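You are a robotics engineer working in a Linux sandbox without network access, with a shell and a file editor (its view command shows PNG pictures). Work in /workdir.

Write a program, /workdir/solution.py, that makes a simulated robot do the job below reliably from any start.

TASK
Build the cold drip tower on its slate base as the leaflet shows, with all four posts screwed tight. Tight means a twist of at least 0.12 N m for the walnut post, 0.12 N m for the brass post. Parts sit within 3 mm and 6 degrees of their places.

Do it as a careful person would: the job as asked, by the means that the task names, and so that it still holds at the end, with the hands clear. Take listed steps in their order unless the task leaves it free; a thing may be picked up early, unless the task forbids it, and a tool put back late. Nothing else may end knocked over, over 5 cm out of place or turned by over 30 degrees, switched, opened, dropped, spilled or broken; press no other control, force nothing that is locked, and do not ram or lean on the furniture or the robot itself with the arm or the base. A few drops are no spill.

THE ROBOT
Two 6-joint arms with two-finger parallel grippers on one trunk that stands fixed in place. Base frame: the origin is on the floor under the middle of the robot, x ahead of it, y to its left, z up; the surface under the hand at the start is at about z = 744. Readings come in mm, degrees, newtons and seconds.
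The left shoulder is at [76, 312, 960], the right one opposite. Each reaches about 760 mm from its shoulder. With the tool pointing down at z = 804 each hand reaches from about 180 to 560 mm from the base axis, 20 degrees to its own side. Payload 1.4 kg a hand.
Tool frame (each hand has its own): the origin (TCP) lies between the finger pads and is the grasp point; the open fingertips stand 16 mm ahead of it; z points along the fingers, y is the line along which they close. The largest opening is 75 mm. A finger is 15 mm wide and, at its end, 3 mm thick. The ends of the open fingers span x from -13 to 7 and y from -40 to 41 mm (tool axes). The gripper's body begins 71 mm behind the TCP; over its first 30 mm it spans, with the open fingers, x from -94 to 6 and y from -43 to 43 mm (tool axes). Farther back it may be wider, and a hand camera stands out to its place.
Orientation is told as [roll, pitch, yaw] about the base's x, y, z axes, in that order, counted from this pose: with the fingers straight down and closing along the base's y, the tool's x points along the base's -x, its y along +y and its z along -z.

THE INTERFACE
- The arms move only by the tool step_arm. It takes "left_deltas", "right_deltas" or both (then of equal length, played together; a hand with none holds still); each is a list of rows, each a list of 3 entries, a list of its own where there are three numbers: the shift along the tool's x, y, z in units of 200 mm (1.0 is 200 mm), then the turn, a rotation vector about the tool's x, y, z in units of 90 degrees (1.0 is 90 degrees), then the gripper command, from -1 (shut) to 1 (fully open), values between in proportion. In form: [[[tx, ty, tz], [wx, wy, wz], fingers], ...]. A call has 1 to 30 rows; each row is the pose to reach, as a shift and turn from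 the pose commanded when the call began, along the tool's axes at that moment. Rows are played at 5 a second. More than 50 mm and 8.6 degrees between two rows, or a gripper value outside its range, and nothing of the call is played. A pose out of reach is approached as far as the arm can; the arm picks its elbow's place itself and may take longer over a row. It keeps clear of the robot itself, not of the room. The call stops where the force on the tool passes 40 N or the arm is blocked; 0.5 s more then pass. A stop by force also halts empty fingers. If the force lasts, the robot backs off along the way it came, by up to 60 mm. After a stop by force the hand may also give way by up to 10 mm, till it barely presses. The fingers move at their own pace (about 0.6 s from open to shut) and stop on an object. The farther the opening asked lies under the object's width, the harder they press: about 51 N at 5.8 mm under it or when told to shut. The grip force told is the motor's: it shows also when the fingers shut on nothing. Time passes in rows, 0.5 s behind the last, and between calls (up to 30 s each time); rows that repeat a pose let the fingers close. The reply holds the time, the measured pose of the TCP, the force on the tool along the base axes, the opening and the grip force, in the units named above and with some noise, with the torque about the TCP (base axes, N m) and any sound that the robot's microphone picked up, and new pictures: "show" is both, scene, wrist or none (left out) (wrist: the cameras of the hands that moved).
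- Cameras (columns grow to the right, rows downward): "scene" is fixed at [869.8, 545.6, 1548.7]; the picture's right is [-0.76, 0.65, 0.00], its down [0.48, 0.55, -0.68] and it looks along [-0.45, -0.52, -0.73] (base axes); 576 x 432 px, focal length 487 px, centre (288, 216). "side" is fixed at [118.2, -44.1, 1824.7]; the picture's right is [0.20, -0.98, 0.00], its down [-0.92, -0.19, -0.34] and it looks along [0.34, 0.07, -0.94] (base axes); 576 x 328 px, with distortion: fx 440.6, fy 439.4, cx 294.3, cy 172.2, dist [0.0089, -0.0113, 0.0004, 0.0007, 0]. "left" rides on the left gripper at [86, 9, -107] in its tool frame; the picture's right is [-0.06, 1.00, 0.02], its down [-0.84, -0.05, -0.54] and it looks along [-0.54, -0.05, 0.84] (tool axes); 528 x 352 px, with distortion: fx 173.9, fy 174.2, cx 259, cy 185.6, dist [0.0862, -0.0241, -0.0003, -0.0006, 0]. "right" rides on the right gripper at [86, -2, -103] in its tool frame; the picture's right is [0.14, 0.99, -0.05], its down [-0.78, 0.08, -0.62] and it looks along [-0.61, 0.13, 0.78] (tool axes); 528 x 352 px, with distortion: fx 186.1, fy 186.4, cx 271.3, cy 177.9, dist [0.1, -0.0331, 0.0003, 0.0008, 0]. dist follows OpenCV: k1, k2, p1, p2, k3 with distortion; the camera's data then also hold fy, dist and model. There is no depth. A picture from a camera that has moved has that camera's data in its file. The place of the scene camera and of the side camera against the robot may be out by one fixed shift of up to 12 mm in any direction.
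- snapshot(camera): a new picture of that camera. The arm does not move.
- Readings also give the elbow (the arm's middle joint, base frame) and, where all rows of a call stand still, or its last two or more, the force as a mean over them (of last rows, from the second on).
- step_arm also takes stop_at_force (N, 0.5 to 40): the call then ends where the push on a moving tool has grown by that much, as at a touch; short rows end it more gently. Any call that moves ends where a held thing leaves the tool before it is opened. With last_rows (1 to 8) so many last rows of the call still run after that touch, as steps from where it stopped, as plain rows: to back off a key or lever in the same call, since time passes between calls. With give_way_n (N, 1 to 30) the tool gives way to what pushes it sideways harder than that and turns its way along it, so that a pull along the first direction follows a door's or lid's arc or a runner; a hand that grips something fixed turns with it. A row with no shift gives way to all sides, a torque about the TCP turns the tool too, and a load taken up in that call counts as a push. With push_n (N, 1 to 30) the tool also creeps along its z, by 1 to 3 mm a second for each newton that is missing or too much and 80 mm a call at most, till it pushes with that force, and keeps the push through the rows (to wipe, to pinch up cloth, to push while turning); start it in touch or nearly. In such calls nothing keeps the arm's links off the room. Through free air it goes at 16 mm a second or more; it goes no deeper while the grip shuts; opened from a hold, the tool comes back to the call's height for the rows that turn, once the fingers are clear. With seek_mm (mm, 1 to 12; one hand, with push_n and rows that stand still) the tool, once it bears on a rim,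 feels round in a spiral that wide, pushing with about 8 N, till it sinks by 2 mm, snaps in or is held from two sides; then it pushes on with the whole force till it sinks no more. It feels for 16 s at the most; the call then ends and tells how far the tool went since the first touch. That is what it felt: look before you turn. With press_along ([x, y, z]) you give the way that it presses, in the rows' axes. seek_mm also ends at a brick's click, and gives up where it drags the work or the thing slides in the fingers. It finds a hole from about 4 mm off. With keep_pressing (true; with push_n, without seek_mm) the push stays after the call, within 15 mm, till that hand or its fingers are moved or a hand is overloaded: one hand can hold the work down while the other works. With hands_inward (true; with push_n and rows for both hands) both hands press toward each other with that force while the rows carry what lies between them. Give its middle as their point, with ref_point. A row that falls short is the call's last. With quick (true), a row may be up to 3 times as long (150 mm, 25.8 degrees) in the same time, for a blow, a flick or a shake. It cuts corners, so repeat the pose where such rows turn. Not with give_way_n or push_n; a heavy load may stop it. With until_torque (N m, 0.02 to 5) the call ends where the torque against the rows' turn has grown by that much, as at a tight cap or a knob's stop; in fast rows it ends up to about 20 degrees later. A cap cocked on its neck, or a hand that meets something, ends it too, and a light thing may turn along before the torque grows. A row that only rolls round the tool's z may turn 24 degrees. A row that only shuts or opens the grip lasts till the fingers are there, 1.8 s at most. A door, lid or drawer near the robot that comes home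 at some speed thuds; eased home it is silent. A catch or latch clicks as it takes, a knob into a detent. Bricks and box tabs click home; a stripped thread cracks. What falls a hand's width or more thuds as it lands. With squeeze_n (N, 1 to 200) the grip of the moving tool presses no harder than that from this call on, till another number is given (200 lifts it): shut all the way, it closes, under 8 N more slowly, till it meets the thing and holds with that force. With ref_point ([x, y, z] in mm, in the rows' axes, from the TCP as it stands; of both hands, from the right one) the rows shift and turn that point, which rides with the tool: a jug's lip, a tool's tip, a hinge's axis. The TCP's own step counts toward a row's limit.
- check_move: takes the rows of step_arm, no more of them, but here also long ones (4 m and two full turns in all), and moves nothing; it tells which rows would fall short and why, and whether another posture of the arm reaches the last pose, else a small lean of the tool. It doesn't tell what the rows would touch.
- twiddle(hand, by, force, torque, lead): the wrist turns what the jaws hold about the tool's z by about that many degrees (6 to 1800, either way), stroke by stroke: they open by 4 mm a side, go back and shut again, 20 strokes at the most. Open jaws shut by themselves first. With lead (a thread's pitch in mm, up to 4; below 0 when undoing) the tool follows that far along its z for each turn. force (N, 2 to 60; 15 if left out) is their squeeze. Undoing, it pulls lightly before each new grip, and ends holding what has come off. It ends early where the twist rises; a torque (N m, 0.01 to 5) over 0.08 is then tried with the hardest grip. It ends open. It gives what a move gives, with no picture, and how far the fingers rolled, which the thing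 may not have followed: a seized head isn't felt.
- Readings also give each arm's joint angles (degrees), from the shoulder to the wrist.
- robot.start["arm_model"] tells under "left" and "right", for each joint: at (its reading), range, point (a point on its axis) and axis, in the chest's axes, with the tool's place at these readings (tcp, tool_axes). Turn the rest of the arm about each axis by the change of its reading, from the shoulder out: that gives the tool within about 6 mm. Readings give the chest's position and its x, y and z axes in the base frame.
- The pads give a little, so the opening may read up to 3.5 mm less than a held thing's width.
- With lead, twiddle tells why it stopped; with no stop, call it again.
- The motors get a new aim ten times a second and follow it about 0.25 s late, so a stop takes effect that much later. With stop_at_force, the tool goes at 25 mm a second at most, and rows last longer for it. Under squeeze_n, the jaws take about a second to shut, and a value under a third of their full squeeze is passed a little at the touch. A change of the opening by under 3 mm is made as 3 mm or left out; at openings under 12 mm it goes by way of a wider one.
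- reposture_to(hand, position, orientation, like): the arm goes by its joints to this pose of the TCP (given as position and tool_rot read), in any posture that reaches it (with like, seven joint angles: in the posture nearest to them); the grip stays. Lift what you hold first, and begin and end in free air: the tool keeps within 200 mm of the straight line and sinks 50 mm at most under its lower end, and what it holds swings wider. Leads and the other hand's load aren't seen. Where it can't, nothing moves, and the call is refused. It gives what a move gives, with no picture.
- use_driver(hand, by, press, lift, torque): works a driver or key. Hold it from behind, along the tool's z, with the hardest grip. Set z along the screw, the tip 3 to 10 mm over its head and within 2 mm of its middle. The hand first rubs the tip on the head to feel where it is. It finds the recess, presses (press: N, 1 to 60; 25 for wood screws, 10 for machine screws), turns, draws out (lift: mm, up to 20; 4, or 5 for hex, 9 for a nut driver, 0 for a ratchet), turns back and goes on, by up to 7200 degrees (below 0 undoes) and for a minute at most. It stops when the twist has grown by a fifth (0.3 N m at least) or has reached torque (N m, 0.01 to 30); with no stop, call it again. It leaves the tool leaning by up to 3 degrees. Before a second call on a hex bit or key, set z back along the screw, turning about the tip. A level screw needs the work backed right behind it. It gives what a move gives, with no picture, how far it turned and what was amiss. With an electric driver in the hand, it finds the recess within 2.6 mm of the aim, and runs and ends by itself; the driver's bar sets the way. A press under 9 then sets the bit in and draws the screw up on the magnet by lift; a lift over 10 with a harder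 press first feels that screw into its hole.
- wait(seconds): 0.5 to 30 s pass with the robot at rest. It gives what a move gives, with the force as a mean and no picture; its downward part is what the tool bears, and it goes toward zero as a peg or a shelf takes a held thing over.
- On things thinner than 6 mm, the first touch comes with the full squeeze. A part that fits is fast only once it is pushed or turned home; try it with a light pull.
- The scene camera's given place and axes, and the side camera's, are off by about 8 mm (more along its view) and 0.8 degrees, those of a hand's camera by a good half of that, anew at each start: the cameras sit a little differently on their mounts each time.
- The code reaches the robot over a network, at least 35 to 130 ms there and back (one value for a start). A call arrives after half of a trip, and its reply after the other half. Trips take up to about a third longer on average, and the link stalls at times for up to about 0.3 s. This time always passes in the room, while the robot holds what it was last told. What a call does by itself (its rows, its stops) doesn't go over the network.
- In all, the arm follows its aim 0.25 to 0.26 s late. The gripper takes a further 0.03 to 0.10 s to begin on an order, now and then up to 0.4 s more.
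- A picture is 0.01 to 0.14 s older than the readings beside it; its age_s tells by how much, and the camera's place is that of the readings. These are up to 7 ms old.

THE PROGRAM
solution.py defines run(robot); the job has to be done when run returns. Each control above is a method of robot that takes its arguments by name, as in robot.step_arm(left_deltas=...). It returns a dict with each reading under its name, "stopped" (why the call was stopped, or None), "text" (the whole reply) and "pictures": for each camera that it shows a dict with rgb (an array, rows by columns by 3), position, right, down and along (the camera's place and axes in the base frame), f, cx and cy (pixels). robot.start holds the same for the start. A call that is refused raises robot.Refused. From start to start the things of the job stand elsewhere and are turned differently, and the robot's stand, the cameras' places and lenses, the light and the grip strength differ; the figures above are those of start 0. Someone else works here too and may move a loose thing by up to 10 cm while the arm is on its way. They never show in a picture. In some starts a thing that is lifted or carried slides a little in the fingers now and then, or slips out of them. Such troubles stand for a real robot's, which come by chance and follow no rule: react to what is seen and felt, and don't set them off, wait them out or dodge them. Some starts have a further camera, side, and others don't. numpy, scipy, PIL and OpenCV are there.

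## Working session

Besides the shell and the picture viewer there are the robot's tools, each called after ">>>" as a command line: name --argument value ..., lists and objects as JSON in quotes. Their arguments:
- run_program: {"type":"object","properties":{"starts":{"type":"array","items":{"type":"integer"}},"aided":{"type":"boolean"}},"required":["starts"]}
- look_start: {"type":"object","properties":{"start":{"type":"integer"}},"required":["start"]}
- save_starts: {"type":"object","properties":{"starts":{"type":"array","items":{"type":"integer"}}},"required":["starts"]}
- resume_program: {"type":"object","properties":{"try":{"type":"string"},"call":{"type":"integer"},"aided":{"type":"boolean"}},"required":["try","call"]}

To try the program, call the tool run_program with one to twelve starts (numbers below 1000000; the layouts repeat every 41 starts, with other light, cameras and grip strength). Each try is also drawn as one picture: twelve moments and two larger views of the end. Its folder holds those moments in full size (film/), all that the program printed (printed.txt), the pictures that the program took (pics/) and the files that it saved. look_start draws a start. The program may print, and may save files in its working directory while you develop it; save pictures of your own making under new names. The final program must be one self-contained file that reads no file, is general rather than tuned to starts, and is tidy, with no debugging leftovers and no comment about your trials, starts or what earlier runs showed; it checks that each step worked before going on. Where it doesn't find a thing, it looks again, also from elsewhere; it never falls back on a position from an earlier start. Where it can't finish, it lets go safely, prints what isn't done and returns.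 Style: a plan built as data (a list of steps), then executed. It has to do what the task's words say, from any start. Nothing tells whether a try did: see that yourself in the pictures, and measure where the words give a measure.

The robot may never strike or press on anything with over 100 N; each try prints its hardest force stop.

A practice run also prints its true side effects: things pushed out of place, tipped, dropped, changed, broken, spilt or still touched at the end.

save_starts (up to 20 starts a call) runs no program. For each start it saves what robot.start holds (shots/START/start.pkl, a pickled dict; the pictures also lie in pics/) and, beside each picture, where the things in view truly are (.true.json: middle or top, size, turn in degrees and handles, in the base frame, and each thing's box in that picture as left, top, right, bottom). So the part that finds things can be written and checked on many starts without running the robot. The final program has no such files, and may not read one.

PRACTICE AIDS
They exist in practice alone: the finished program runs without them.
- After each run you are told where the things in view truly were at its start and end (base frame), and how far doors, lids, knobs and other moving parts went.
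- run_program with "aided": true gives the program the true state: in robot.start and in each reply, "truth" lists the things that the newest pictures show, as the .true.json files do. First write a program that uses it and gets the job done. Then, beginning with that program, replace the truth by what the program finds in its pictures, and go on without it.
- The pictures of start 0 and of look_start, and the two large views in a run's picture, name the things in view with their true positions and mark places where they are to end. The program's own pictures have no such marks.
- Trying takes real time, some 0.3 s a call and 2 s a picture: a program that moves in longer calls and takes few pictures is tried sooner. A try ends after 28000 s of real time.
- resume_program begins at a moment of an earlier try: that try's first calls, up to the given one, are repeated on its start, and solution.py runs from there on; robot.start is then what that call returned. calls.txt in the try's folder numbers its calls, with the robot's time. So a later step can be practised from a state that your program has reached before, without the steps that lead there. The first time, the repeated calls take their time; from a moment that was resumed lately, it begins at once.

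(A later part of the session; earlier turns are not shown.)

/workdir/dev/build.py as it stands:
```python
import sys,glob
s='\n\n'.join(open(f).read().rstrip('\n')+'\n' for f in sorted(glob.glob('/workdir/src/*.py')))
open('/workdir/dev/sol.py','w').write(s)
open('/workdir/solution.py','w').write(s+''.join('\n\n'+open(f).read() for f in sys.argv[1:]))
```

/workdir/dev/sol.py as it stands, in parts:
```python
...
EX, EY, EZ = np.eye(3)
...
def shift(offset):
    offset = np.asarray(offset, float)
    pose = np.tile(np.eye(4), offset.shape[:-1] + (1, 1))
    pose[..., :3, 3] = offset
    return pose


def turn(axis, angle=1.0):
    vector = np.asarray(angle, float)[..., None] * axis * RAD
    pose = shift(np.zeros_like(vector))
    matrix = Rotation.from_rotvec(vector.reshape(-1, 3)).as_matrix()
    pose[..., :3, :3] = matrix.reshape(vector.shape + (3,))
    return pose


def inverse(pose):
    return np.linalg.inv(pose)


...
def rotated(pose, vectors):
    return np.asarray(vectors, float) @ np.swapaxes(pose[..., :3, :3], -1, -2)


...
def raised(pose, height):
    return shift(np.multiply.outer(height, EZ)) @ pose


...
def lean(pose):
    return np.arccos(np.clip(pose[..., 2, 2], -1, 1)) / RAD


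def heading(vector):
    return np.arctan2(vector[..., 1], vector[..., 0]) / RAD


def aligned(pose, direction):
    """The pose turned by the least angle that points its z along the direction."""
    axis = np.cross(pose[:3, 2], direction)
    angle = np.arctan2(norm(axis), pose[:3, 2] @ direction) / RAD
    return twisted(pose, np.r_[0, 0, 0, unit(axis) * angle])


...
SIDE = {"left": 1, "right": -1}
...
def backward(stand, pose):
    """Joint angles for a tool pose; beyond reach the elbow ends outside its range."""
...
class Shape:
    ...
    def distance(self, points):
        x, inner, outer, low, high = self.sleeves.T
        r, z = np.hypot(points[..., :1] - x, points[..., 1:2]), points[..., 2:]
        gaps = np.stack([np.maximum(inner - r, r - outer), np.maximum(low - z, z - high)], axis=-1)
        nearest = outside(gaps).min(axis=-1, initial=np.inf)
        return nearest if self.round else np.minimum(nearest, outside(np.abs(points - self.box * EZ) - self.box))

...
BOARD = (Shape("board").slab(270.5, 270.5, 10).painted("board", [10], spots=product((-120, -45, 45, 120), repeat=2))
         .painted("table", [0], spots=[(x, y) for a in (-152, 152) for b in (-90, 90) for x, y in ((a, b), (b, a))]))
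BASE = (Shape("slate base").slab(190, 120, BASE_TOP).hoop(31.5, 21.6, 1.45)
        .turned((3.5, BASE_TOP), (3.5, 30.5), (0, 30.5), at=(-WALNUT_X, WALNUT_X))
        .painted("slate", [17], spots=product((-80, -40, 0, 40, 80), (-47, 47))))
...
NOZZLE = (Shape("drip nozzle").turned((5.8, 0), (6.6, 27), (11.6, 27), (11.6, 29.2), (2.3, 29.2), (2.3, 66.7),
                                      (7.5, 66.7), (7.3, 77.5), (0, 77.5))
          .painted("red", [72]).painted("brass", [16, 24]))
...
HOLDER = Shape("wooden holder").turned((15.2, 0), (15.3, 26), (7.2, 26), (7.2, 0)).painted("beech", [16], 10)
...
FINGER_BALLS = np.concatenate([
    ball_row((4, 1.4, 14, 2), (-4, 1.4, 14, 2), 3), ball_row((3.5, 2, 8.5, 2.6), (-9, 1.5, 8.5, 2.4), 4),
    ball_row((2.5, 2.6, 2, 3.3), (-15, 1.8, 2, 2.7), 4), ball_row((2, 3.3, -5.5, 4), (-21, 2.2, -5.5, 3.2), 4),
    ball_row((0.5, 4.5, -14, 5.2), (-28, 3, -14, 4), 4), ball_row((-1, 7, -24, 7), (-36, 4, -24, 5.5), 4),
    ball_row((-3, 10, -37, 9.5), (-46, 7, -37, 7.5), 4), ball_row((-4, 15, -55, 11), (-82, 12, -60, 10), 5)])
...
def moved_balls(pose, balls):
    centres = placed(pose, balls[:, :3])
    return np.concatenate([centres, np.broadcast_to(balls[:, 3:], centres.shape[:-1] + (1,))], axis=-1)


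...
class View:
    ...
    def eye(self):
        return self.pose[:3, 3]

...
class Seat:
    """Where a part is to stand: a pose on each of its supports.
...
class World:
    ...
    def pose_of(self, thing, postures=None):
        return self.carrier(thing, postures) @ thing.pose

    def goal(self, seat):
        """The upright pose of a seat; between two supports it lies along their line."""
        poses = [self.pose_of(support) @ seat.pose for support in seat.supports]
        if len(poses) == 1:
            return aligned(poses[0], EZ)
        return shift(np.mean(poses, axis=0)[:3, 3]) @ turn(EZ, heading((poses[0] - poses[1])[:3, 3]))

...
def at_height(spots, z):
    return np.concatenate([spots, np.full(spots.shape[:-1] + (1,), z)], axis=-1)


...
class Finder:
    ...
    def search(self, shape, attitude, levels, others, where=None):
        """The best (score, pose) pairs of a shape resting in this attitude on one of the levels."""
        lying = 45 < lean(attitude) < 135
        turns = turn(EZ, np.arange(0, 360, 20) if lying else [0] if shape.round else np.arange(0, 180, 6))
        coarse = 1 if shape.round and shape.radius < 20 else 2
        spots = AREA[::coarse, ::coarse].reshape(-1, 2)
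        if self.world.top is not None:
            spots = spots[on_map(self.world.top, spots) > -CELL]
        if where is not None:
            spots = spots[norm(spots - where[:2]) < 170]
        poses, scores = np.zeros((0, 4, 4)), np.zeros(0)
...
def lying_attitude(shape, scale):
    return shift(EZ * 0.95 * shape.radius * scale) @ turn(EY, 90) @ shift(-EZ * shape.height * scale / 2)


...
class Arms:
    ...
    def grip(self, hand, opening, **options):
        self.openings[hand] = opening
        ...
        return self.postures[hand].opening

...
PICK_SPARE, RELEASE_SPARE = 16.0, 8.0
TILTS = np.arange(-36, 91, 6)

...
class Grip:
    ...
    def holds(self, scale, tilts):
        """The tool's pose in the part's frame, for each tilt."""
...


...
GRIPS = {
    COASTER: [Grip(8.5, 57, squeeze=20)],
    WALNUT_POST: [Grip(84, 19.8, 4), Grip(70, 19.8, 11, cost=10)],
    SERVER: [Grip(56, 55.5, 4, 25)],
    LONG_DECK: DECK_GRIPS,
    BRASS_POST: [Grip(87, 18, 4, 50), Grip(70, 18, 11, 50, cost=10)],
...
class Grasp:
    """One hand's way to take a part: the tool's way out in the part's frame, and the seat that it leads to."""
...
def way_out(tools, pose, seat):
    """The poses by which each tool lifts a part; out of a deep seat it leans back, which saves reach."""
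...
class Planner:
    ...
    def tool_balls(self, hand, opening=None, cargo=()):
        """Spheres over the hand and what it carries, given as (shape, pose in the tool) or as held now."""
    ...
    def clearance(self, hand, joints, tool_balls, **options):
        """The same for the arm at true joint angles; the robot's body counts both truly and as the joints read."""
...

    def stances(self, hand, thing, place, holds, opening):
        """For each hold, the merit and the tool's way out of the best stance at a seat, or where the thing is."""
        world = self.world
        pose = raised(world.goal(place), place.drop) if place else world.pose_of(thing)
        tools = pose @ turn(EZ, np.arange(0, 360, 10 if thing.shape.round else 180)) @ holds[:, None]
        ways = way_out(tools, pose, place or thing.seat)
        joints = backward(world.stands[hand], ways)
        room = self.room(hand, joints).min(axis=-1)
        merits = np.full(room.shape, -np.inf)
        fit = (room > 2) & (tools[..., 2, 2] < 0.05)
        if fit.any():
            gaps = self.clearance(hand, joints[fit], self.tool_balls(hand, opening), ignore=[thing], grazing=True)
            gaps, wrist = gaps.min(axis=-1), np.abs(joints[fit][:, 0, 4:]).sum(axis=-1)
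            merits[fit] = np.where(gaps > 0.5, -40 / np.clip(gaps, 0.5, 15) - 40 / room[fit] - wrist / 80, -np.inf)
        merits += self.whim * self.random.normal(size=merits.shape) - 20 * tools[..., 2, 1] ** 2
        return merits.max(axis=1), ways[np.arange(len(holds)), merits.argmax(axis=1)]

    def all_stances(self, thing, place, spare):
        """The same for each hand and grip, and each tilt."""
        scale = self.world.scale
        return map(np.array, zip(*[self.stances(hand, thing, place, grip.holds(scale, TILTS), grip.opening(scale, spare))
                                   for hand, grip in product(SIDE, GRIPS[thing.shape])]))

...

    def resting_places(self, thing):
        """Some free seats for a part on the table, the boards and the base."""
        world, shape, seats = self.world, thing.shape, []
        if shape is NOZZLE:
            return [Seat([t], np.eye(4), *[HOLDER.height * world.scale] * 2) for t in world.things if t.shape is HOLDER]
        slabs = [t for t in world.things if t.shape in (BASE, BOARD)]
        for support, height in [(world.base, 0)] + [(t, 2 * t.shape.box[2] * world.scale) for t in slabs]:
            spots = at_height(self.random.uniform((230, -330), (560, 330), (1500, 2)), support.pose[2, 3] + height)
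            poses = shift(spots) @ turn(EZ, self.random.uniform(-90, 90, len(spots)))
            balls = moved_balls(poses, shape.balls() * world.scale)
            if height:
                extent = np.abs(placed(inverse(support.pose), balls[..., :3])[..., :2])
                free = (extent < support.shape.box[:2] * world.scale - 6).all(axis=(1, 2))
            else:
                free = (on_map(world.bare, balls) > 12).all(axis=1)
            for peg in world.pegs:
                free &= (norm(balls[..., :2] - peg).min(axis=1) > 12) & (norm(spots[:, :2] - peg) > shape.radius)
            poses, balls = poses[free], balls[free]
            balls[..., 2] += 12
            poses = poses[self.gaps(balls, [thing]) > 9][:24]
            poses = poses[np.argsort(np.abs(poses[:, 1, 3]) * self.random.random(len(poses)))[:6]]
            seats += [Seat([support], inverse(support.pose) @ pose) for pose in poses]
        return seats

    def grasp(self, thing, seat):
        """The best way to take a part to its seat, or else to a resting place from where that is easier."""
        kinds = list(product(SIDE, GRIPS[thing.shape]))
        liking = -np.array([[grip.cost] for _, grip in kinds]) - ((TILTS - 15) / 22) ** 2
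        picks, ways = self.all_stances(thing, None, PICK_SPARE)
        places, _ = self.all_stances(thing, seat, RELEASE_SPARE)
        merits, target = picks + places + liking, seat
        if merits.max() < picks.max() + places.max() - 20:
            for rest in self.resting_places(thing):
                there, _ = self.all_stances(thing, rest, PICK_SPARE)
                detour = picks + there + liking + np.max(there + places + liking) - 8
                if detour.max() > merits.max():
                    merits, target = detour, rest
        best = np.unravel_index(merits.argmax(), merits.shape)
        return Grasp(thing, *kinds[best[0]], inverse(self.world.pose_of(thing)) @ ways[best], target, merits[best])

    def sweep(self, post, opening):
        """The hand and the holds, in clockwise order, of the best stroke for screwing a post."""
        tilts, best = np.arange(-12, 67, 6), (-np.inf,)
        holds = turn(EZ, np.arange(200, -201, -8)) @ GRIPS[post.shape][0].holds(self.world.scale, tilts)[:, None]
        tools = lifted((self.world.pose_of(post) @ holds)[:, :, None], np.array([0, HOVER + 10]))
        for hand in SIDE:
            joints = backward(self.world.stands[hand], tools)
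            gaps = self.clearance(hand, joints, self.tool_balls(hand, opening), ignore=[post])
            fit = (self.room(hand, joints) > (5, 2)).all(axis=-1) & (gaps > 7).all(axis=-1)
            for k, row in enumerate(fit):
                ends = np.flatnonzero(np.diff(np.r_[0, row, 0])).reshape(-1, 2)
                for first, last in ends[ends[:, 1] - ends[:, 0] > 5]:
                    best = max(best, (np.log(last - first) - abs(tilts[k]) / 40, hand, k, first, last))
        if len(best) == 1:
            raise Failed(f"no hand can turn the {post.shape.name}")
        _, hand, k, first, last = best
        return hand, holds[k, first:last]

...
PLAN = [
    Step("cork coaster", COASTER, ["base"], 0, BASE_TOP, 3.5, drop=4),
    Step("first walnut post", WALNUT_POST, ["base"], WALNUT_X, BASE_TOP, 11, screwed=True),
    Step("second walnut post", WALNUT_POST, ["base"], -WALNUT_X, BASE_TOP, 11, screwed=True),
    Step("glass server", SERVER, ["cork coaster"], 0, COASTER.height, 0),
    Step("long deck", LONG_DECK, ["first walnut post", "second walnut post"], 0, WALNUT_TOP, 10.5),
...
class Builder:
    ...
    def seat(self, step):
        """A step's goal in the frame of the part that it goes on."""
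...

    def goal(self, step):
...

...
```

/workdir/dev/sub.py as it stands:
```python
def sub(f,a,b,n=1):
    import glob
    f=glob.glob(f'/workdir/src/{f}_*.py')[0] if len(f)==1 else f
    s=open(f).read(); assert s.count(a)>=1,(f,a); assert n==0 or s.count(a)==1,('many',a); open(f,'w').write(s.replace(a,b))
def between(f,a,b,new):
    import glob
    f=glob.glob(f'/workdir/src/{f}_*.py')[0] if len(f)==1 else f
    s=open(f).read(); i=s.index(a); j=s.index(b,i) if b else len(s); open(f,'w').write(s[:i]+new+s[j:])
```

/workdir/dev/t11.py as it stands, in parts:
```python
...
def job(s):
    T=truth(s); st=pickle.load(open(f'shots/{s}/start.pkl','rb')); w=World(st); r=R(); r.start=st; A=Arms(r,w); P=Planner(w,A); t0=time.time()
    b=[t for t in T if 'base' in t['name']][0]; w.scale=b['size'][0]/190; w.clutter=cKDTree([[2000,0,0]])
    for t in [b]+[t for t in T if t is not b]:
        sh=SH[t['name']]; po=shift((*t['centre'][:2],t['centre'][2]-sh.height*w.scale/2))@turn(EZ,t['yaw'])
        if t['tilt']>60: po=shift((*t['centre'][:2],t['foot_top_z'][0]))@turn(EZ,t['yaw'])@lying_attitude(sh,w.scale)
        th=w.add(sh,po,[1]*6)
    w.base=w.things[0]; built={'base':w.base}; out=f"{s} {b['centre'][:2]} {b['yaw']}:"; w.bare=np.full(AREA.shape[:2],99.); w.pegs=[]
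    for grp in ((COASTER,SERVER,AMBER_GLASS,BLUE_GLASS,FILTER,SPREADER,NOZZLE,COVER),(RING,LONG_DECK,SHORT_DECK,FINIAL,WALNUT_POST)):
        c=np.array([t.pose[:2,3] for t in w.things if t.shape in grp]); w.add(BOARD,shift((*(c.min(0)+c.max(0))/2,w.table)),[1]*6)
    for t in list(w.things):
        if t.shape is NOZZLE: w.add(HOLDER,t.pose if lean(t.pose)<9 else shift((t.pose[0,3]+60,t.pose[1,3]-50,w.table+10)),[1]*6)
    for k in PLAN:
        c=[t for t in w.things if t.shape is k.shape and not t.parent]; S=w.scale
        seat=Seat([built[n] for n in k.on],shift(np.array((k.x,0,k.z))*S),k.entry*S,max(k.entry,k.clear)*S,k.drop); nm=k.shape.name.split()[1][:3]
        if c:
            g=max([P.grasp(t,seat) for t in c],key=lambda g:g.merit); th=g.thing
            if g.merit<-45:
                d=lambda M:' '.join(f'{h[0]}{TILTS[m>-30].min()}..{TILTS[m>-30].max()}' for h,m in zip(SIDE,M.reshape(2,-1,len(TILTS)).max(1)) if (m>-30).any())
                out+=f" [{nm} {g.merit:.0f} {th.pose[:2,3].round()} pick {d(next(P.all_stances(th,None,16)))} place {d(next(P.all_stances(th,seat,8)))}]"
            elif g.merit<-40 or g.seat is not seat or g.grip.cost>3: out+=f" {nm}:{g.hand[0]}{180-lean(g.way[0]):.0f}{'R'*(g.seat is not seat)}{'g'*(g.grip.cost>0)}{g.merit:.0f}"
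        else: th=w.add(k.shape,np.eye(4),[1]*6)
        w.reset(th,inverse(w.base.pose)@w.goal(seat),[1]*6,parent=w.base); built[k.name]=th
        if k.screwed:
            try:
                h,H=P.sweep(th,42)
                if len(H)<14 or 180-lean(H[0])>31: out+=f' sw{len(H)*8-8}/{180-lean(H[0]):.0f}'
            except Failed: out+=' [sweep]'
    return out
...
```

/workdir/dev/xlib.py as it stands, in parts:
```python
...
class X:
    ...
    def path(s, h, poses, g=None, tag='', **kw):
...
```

```bash
cd /workdir && cat > /tmp/e.py <<'E'
import sys; sys.path.insert(0,'/workdir/dev')
from sub import *
sub('f','TILTS = np.arange(-36, 91, 6)','TILTS = np.r_[-126:-36:12, -36:90:6, 90:140:12]')
between('f','    def stances(','    def all_stances','''    def stances(self, hand, thing, seat, holds, opening):
        """For each hold, the merit and the tool's way out of the best stance at a seat, or where the thing is."""
        world, shape, balls = self.world, thing.shape, self.tool_balls(hand, opening)
        pose = raised(world.goal(seat), seat.drop) if seat else world.pose_of(thing)
        tools = pose @ turn(EZ, np.arange(0, 360, 10 if shape.round else 180)) @ holds[:, None]
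        ways = way_out(tools, pose, seat or thing.seat)
        joints = backward(world.stands[hand], ways)
        room = self.room(hand, joints).min(axis=-1)
        body = moved_balls(holds, balls[2 * len(FINGER_BALLS):]) / world.scale
        apart = np.all(shape.distance(body[..., :3]) > body[..., 3] + 2, axis=1)
        tilts, rolls = heading(-tools[..., 2, [2, 0]]), np.abs(tools[..., 2, 1])
        fit = (room > 2) & (np.abs(tilts) < 96) & (rolls < 0.5) & apart[:, None]
        merits = np.full(room.shape, -np.inf)
        if fit.any():
            gaps = self.clearance(hand, joints[fit], balls, ignore=[thing], grazing=True).min(axis=-1)
            wrist = np.abs(joints[fit][:, 0, 4:]).sum(axis=-1)
            merits[fit] = np.where(gaps > 0.5, -40 / np.clip(gaps, 0.5, 15) - 40 / room[fit] - wrist / 80, -np.inf)
        merits += self.whim * self.random.normal(size=merits.shape) - ((tilts - 15) / 31) ** 2 - 20 * rolls ** 2
        return merits.max(axis=1), ways[np.arange(len(holds)), merits.argmax(axis=1)]

''')
between('f','    def resting_places(','            if height:','''    def resting_places(self, thing, lying=False):
        """Some free seats for a part on the table, the boards and the base, or in its holder."""
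        world, shape = self.world, thing.shape
        seats = [Seat([t], np.eye(4), HOLDER.height * world.scale) for t in world.things
                 if t.shape is HOLDER and shape is NOZZLE and not lying]
        attitude = lying_attitude(shape, world.scale) if lying else np.eye(4)
        slabs = [t for t in world.things if t.shape in (BASE, BOARD) and not lying]
        for support, height in [(world.base, 0)] + [(t, 2 * t.shape.box[2] * world.scale) for t in slabs]:
            spots = at_height(self.random.uniform((230, -520), (560, 520), (1500, 2)), support.pose[2, 3] + height)
            poses = shift(spots) @ turn(EZ, self.random.uniform(-90, 90, len(spots))) @ attitude
            balls = moved_balls(poses, shape.balls() * world.scale)
''')
sub('f','''self.random.random(len(poses)))[:6]]''','''self.random.random(len(poses)))[:12 if lying else 5]]''')
between('f','    def grasp(','    def sweep','''    def grasp(self, thing, seat, spare_seats):
        """The best way to take a part to its seat, or else to a resting place from where that is easier."""
        pose, kinds = self.world.pose_of(thing), list(product(SIDE, GRIPS[thing.shape]))
        costs = np.array([[grip.cost] for _, grip in kinds])
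        picks, ways = self.all_stances(thing, None, PICK_SPARE)
        places, _ = self.all_stances(thing, seat, RELEASE_SPARE)
        merits, target = picks + places - costs, seat
        if merits.max() < picks.max() + places.max() - 20:
            rests = spare_seats + self.resting_places(thing) + (self.resting_places(thing, True) if is_lying(pose) else [])
            for rest in rests:
                there, _ = self.all_stances(thing, rest, PICK_SPARE)
                detour = picks + there - costs + np.max(there + places - costs) - 8 - rest.entry / 4
                if detour.max() > merits.max():
                    merits, target = detour, rest
        best = np.unravel_index(merits.argmax(), merits.shape)
        return Grasp(thing, *kinds[best[0]], inverse(pose) @ ways[best], target, merits[best])

''')
sub('a','def heading(','''def is_lying(pose):
    return 45 < lean(pose) < 135


def heading(''')
sub('d','lying = 45 < lean(attitude) < 135','lying = is_lying(attitude)')
sub('c','''        """The upright pose of a seat; between two supports it lies along their line."""''','''        """The pose of a seat; between two supports it lies along their line."""''')
sub('c','''            return aligned(poses[0], EZ)
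''','''            return aligned(poses[0], rotated(aligned(self.pose_of(seat.supports[0]), EZ), seat.pose[:3, 2]))
''')
f='/workdir/dev/t11.py'
sub(f,'P.grasp(t,seat)',"P.grasp(t,seat,[Seat([built['second brass post']],seat.pose,seat.entry,0,3)] if k.name=='first finial' else [])")
sub(f,'if t.shape in grp])','if t.shape in grp and t.pose[2,3]>w.table+6 and lean(t.pose)<45])')
sub(f,'    for k in PLAN:','    if w.base.pose[0,0]<0: w.base.pose=w.base.pose@turn(EZ,180)\n    for k in PLAN:')
E
python3 /tmp/e.py && python3 dev/build.py && (python3 dev/t11.py 0 3 10 13 17 24 25 31 34 37 40 > tmp/t11.txt 2>&1 &) ; sed -n 1,200p runs/014_start81/say.txt | cut -c1-190 | head -40; cat runs/011_start81/say.txt | cut -c1-170 | head -50
```

```text
[112 186s] resumed /workdir/runs/011_start81/c0112.pkl
[112 186s] left 0 [  24 -198]
[117 198s] stroke 0 [-0.57 -0.16  3.36 -0.06 -0.07] 0.799 base [450.06  40.29] 170.606 [ 1.18 -1.01  4.08 -0.41 -0.19  0.07]
[118 200s] grip 20.2 [-0.2  -0.19  3.91 -0.33  0.18  0.03] [-0.01, 0.04, -0.01]
[119 204s] turn -54 None [-1.15  0.82  4.42 -0.1   0.19  0.95] [-0.28  1.14 -0.99 -0.07  0.78  1.38] [0.03, 0.02, 0.12] [-6.8, 5.4, 0.3]
[120 207s] turn -126 None [0.28 1.2  4.48 0.22 0.   0.99] [-0.39 -0.94  1.39 -1.94  0.47  1.52] [-0.15, -0.02, 0.07] [5.3, -4.9, 4.7]
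[121 210s] turn -198 None [ 1.06  1.36  4.06 -0.07 -0.22  1.23] [ 0.14 -0.75  1.07 -1.45 -0.72  1.74] [-0.19, -0.07, 0.08] [3.4, -2.8, 2.4]
[123 212s]   end -197.45 [-0.65 -0.26  2.94  0.    0.12] 0.819 base [450.93  41.23] 170.629 0.909 [([446.0, 39.0, 762.0], 171.0), ([370.0, 51.0, 828.0], -2.0)]
[126 219s] stroke 1 [-0.67 -0.18  2.34 -0.1  -0.03] 0.871 base [450.08  40.23] 170.573 [ 1.79  1.43 -3.64  0.24  0.47 -0.34]
[127 222s] grip 20.2 [ 0.61  1.93 -4.03  0.39  0.79  0.02] [-0.05, -0.15, 0.06]
[128 225s] turn -54 None [ 0.48  0.8  -2.74  0.46 -0.05  0.84] [-0.25  0.28 -1.19  0.84  0.12  1.43] [-0.09, -0.07, 0.08] [-8.6, 5.7, 0.5]
[129 228s] turn -126 None [ 0.71 -1.16 -2.92  0.26  0.09  0.68] [-0.23 -1.85  1.22 -0.96  0.5   1.4 ] [-0.06, -0.13, 0.15] [5.6, -5.5, 0.0]
[130 232s] turn -198 None [-1.02 -0.21 -3.23  0.2   0.25  1.13] [ 0.38 -1.63  0.73 -0.77 -0.6   1.95] [-0.27, -0.31, 0.12] [3.6, -3.7, 0.0]
[132 233s]   end -197.186 [-0.71 -0.17  1.59 -0.06  0.19] 0.857 base [450.68  40.98] 170.686 0.921 [([446.0, 39.0, 762.0], 171.0), ([370.0, 51.0, 827.0], 138.0)]
[135 240s] stroke 2 [-0.75 -0.06  1.18 -0.03  0.03] 0.791 base [450.02  40.2 ] 170.603 [ 1.63  2.08 -3.48  0.22  0.23 -0.34]
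[136 243s] grip 20.1 [ 0.84  2.6  -4.37  0.39  0.46  0.04] [-0.03, -0.11, 0.07]
[137 246s] turn -54 None [ 0.88  0.99 -2.84  0.16 -0.01  0.94] [-0.35  0.35 -1.37  1.11 -0.94  1.33] [0.22, 0.05, 0.1] [-7.3, 5.4, -3.7]
[138 249s] turn -126 None [ 0.55 -2.02 -3.12 -0.04 -0.15  0.51] [-0.18 -1.55  0.75 -0.41  0.56  1.31] [0.07, 0.01, 0.1] [7.3, -6.1, 0.4]
[139 252s] turn -198 None [-1.44 -0.86 -3.6   0.03  0.36  0.73] [ 0.4  -1.56  0.6  -0.67 -0.4   1.54] [-0.14, -0.35, 0.1] [2.7, -4.1, -0.7]
[141 254s]   end -197.781 [-0.77 -0.07  0.44  0.01  0.19] 0.818 base [450.77  40.77] 170.638 0.935 [([446.0, 39.0, 762.0], 171.0), ([370.0, 51.0, 826.0], -82.0)]
[144 262s] stroke 3 [-0.7   0.02  0.05 -0.17  0.06] 0.852 base [450.1   40.26] 170.553 [ 2.05  1.55 -2.66  0.18  0.32 -0.35]
[145 263s] grip 19.9 [ 0.74  1.34 -2.87  0.32  0.59  0.04] [0.0, 0.07, 0.03]
[146 267s] turn -54 None [-0.35  0.66 -1.88  0.2  -0.05  0.74] [-0.27  0.62 -1.5   1.01  0.31  1.32] [0.09, 0.16, 0.08] [-7.1, 3.7, -0.1]
[147 270s] turn -126 None [ 0.51 -1.23 -2.37  0.22  0.03  0.85] [-0.23 -1.72  1.17 -1.    0.48  1.56] [-0.12, -0.14, 0.1] [5.3, -4.5, 1.0]
[148 273s] turn -198 None [-0.5  -0.44 -2.55  0.11 -0.02  0.73] [ 0.41 -1.39  0.53 -0.56  0.54  1.54] [-0.21, -0.03, 0.12] [3.3, -4.6, 0.5]
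[150 274s]   end -197.83 [-0.7  -0.12 -0.34 -0.13  0.19] 0.868 base [450.82  40.76] 170.65 0.925 [([446.0, 39.0, 762.0], 171.0), ([370.0, 51.0, 825.0], 56.0)]
[153 282s] stroke 4 [-0.56 -0.04 -0.73 -0.23  0.07] 0.857 base [450.29  40.26] 170.54 [ 1.33  0.98 -3.37  0.22  0.29 -0.66]
[154 284s] grip 20.2 [ 0.24  1.05 -4.11  0.35  0.5  -0.29] [0.03, -0.04, 0.07]
[155 287s] turn -54 None [-0.25  0.94 -2.91  0.19 -0.05  0.99] [-0.32  0.6  -1.72  1.26 -0.31  1.51] [0.16, 0.09, 0.07] [-7.8, 3.2, -0.1]
[156 290s] turn -126 None [ 0.35 -1.58 -3.38  0.13  0.08  0.76] [-0.22 -1.77  1.04 -0.81  0.58  1.48] [-0.12, -0.23, 0.09] [4.5, -5.4, -0.1]
[157 294s] turn -198 None [-0.57 -0.46 -3.89  0.19  0.25  1.27] [ 0.39 -1.78  0.85 -0.77  0.67  2.04] [-0.29, -0.29, 0.16] [2.2, -4.5, -0.5]
[159 295s]   end -197.621 [-0.55 -0.08 -1.36 -0.22  0.18] 0.877 base [450.81  40.61] 170.641 0.938 [([446.0, 39.0, 762.0], 170.0), ([370.0, 51.0, 824.0], -166.0)]
[162 303s] stroke 5 [-0.64 -0.06 -2.07 -0.15  0.13] 0.846 base [450.23  40.19] 170.545 [ 1.22  0.48 -3.07  0.24 -0.04 -0.53]
[163 305s] grip 20.2 [ 0.63  1.02 -3.62  0.36  0.25  0.16] [0.03, -0.09, 0.06]
[164 310s] turn -54 None [ 0.46  0.96 -1.32 -0.2   0.19  1.77] [-0.57  0.64 -1.49  1.02 -0.53  1.96] [0.16, 0.11, 0.25] [-5.5, 5.6, -0.2]
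[165 315s] turn -126 None [ 0.47 -1.45 -1.4  -0.04 -0.23  1.76] [-0.29 -1.4   0.92 -0.71  0.49  2.4 ] [-0.08, -0.06, 0.28] [5.6, -5.1, -0.4]
[166 319s] turn -198 None [ 0.33  0.6  -1.84 -0.08  0.04  2.46] [ 0.24 -1.48  0.88 -0.76  0.71  3.03] [-0.07, -0.08, 0.37] [3.9, -4.9, 0.1]
[168 320s]   end -196.728 [-0.64 -0.23 -1.8  -0.2   0.32] 0.825 base [450.76  40.71] 170.641 0.938 [([446.0, 39.0, 762.0], 170.0), ([370.0, 51.0, 824.0], 172.0)]
[171 328s] stroke 6 [-0.69 -0.24 -2.37 -0.15  0.26] 0.821 base [450.26  40.19] 170.548 [ 2.    1.41 -3.17  0.33  0.01 -0.66]
[172 330s] grip 20.2 [ 1.25  2.45 -3.05  0.47  0.33  0.01] [0.03, -0.08, 0.14]cat: runs/011_start81/say.txt: No such file or directory
```

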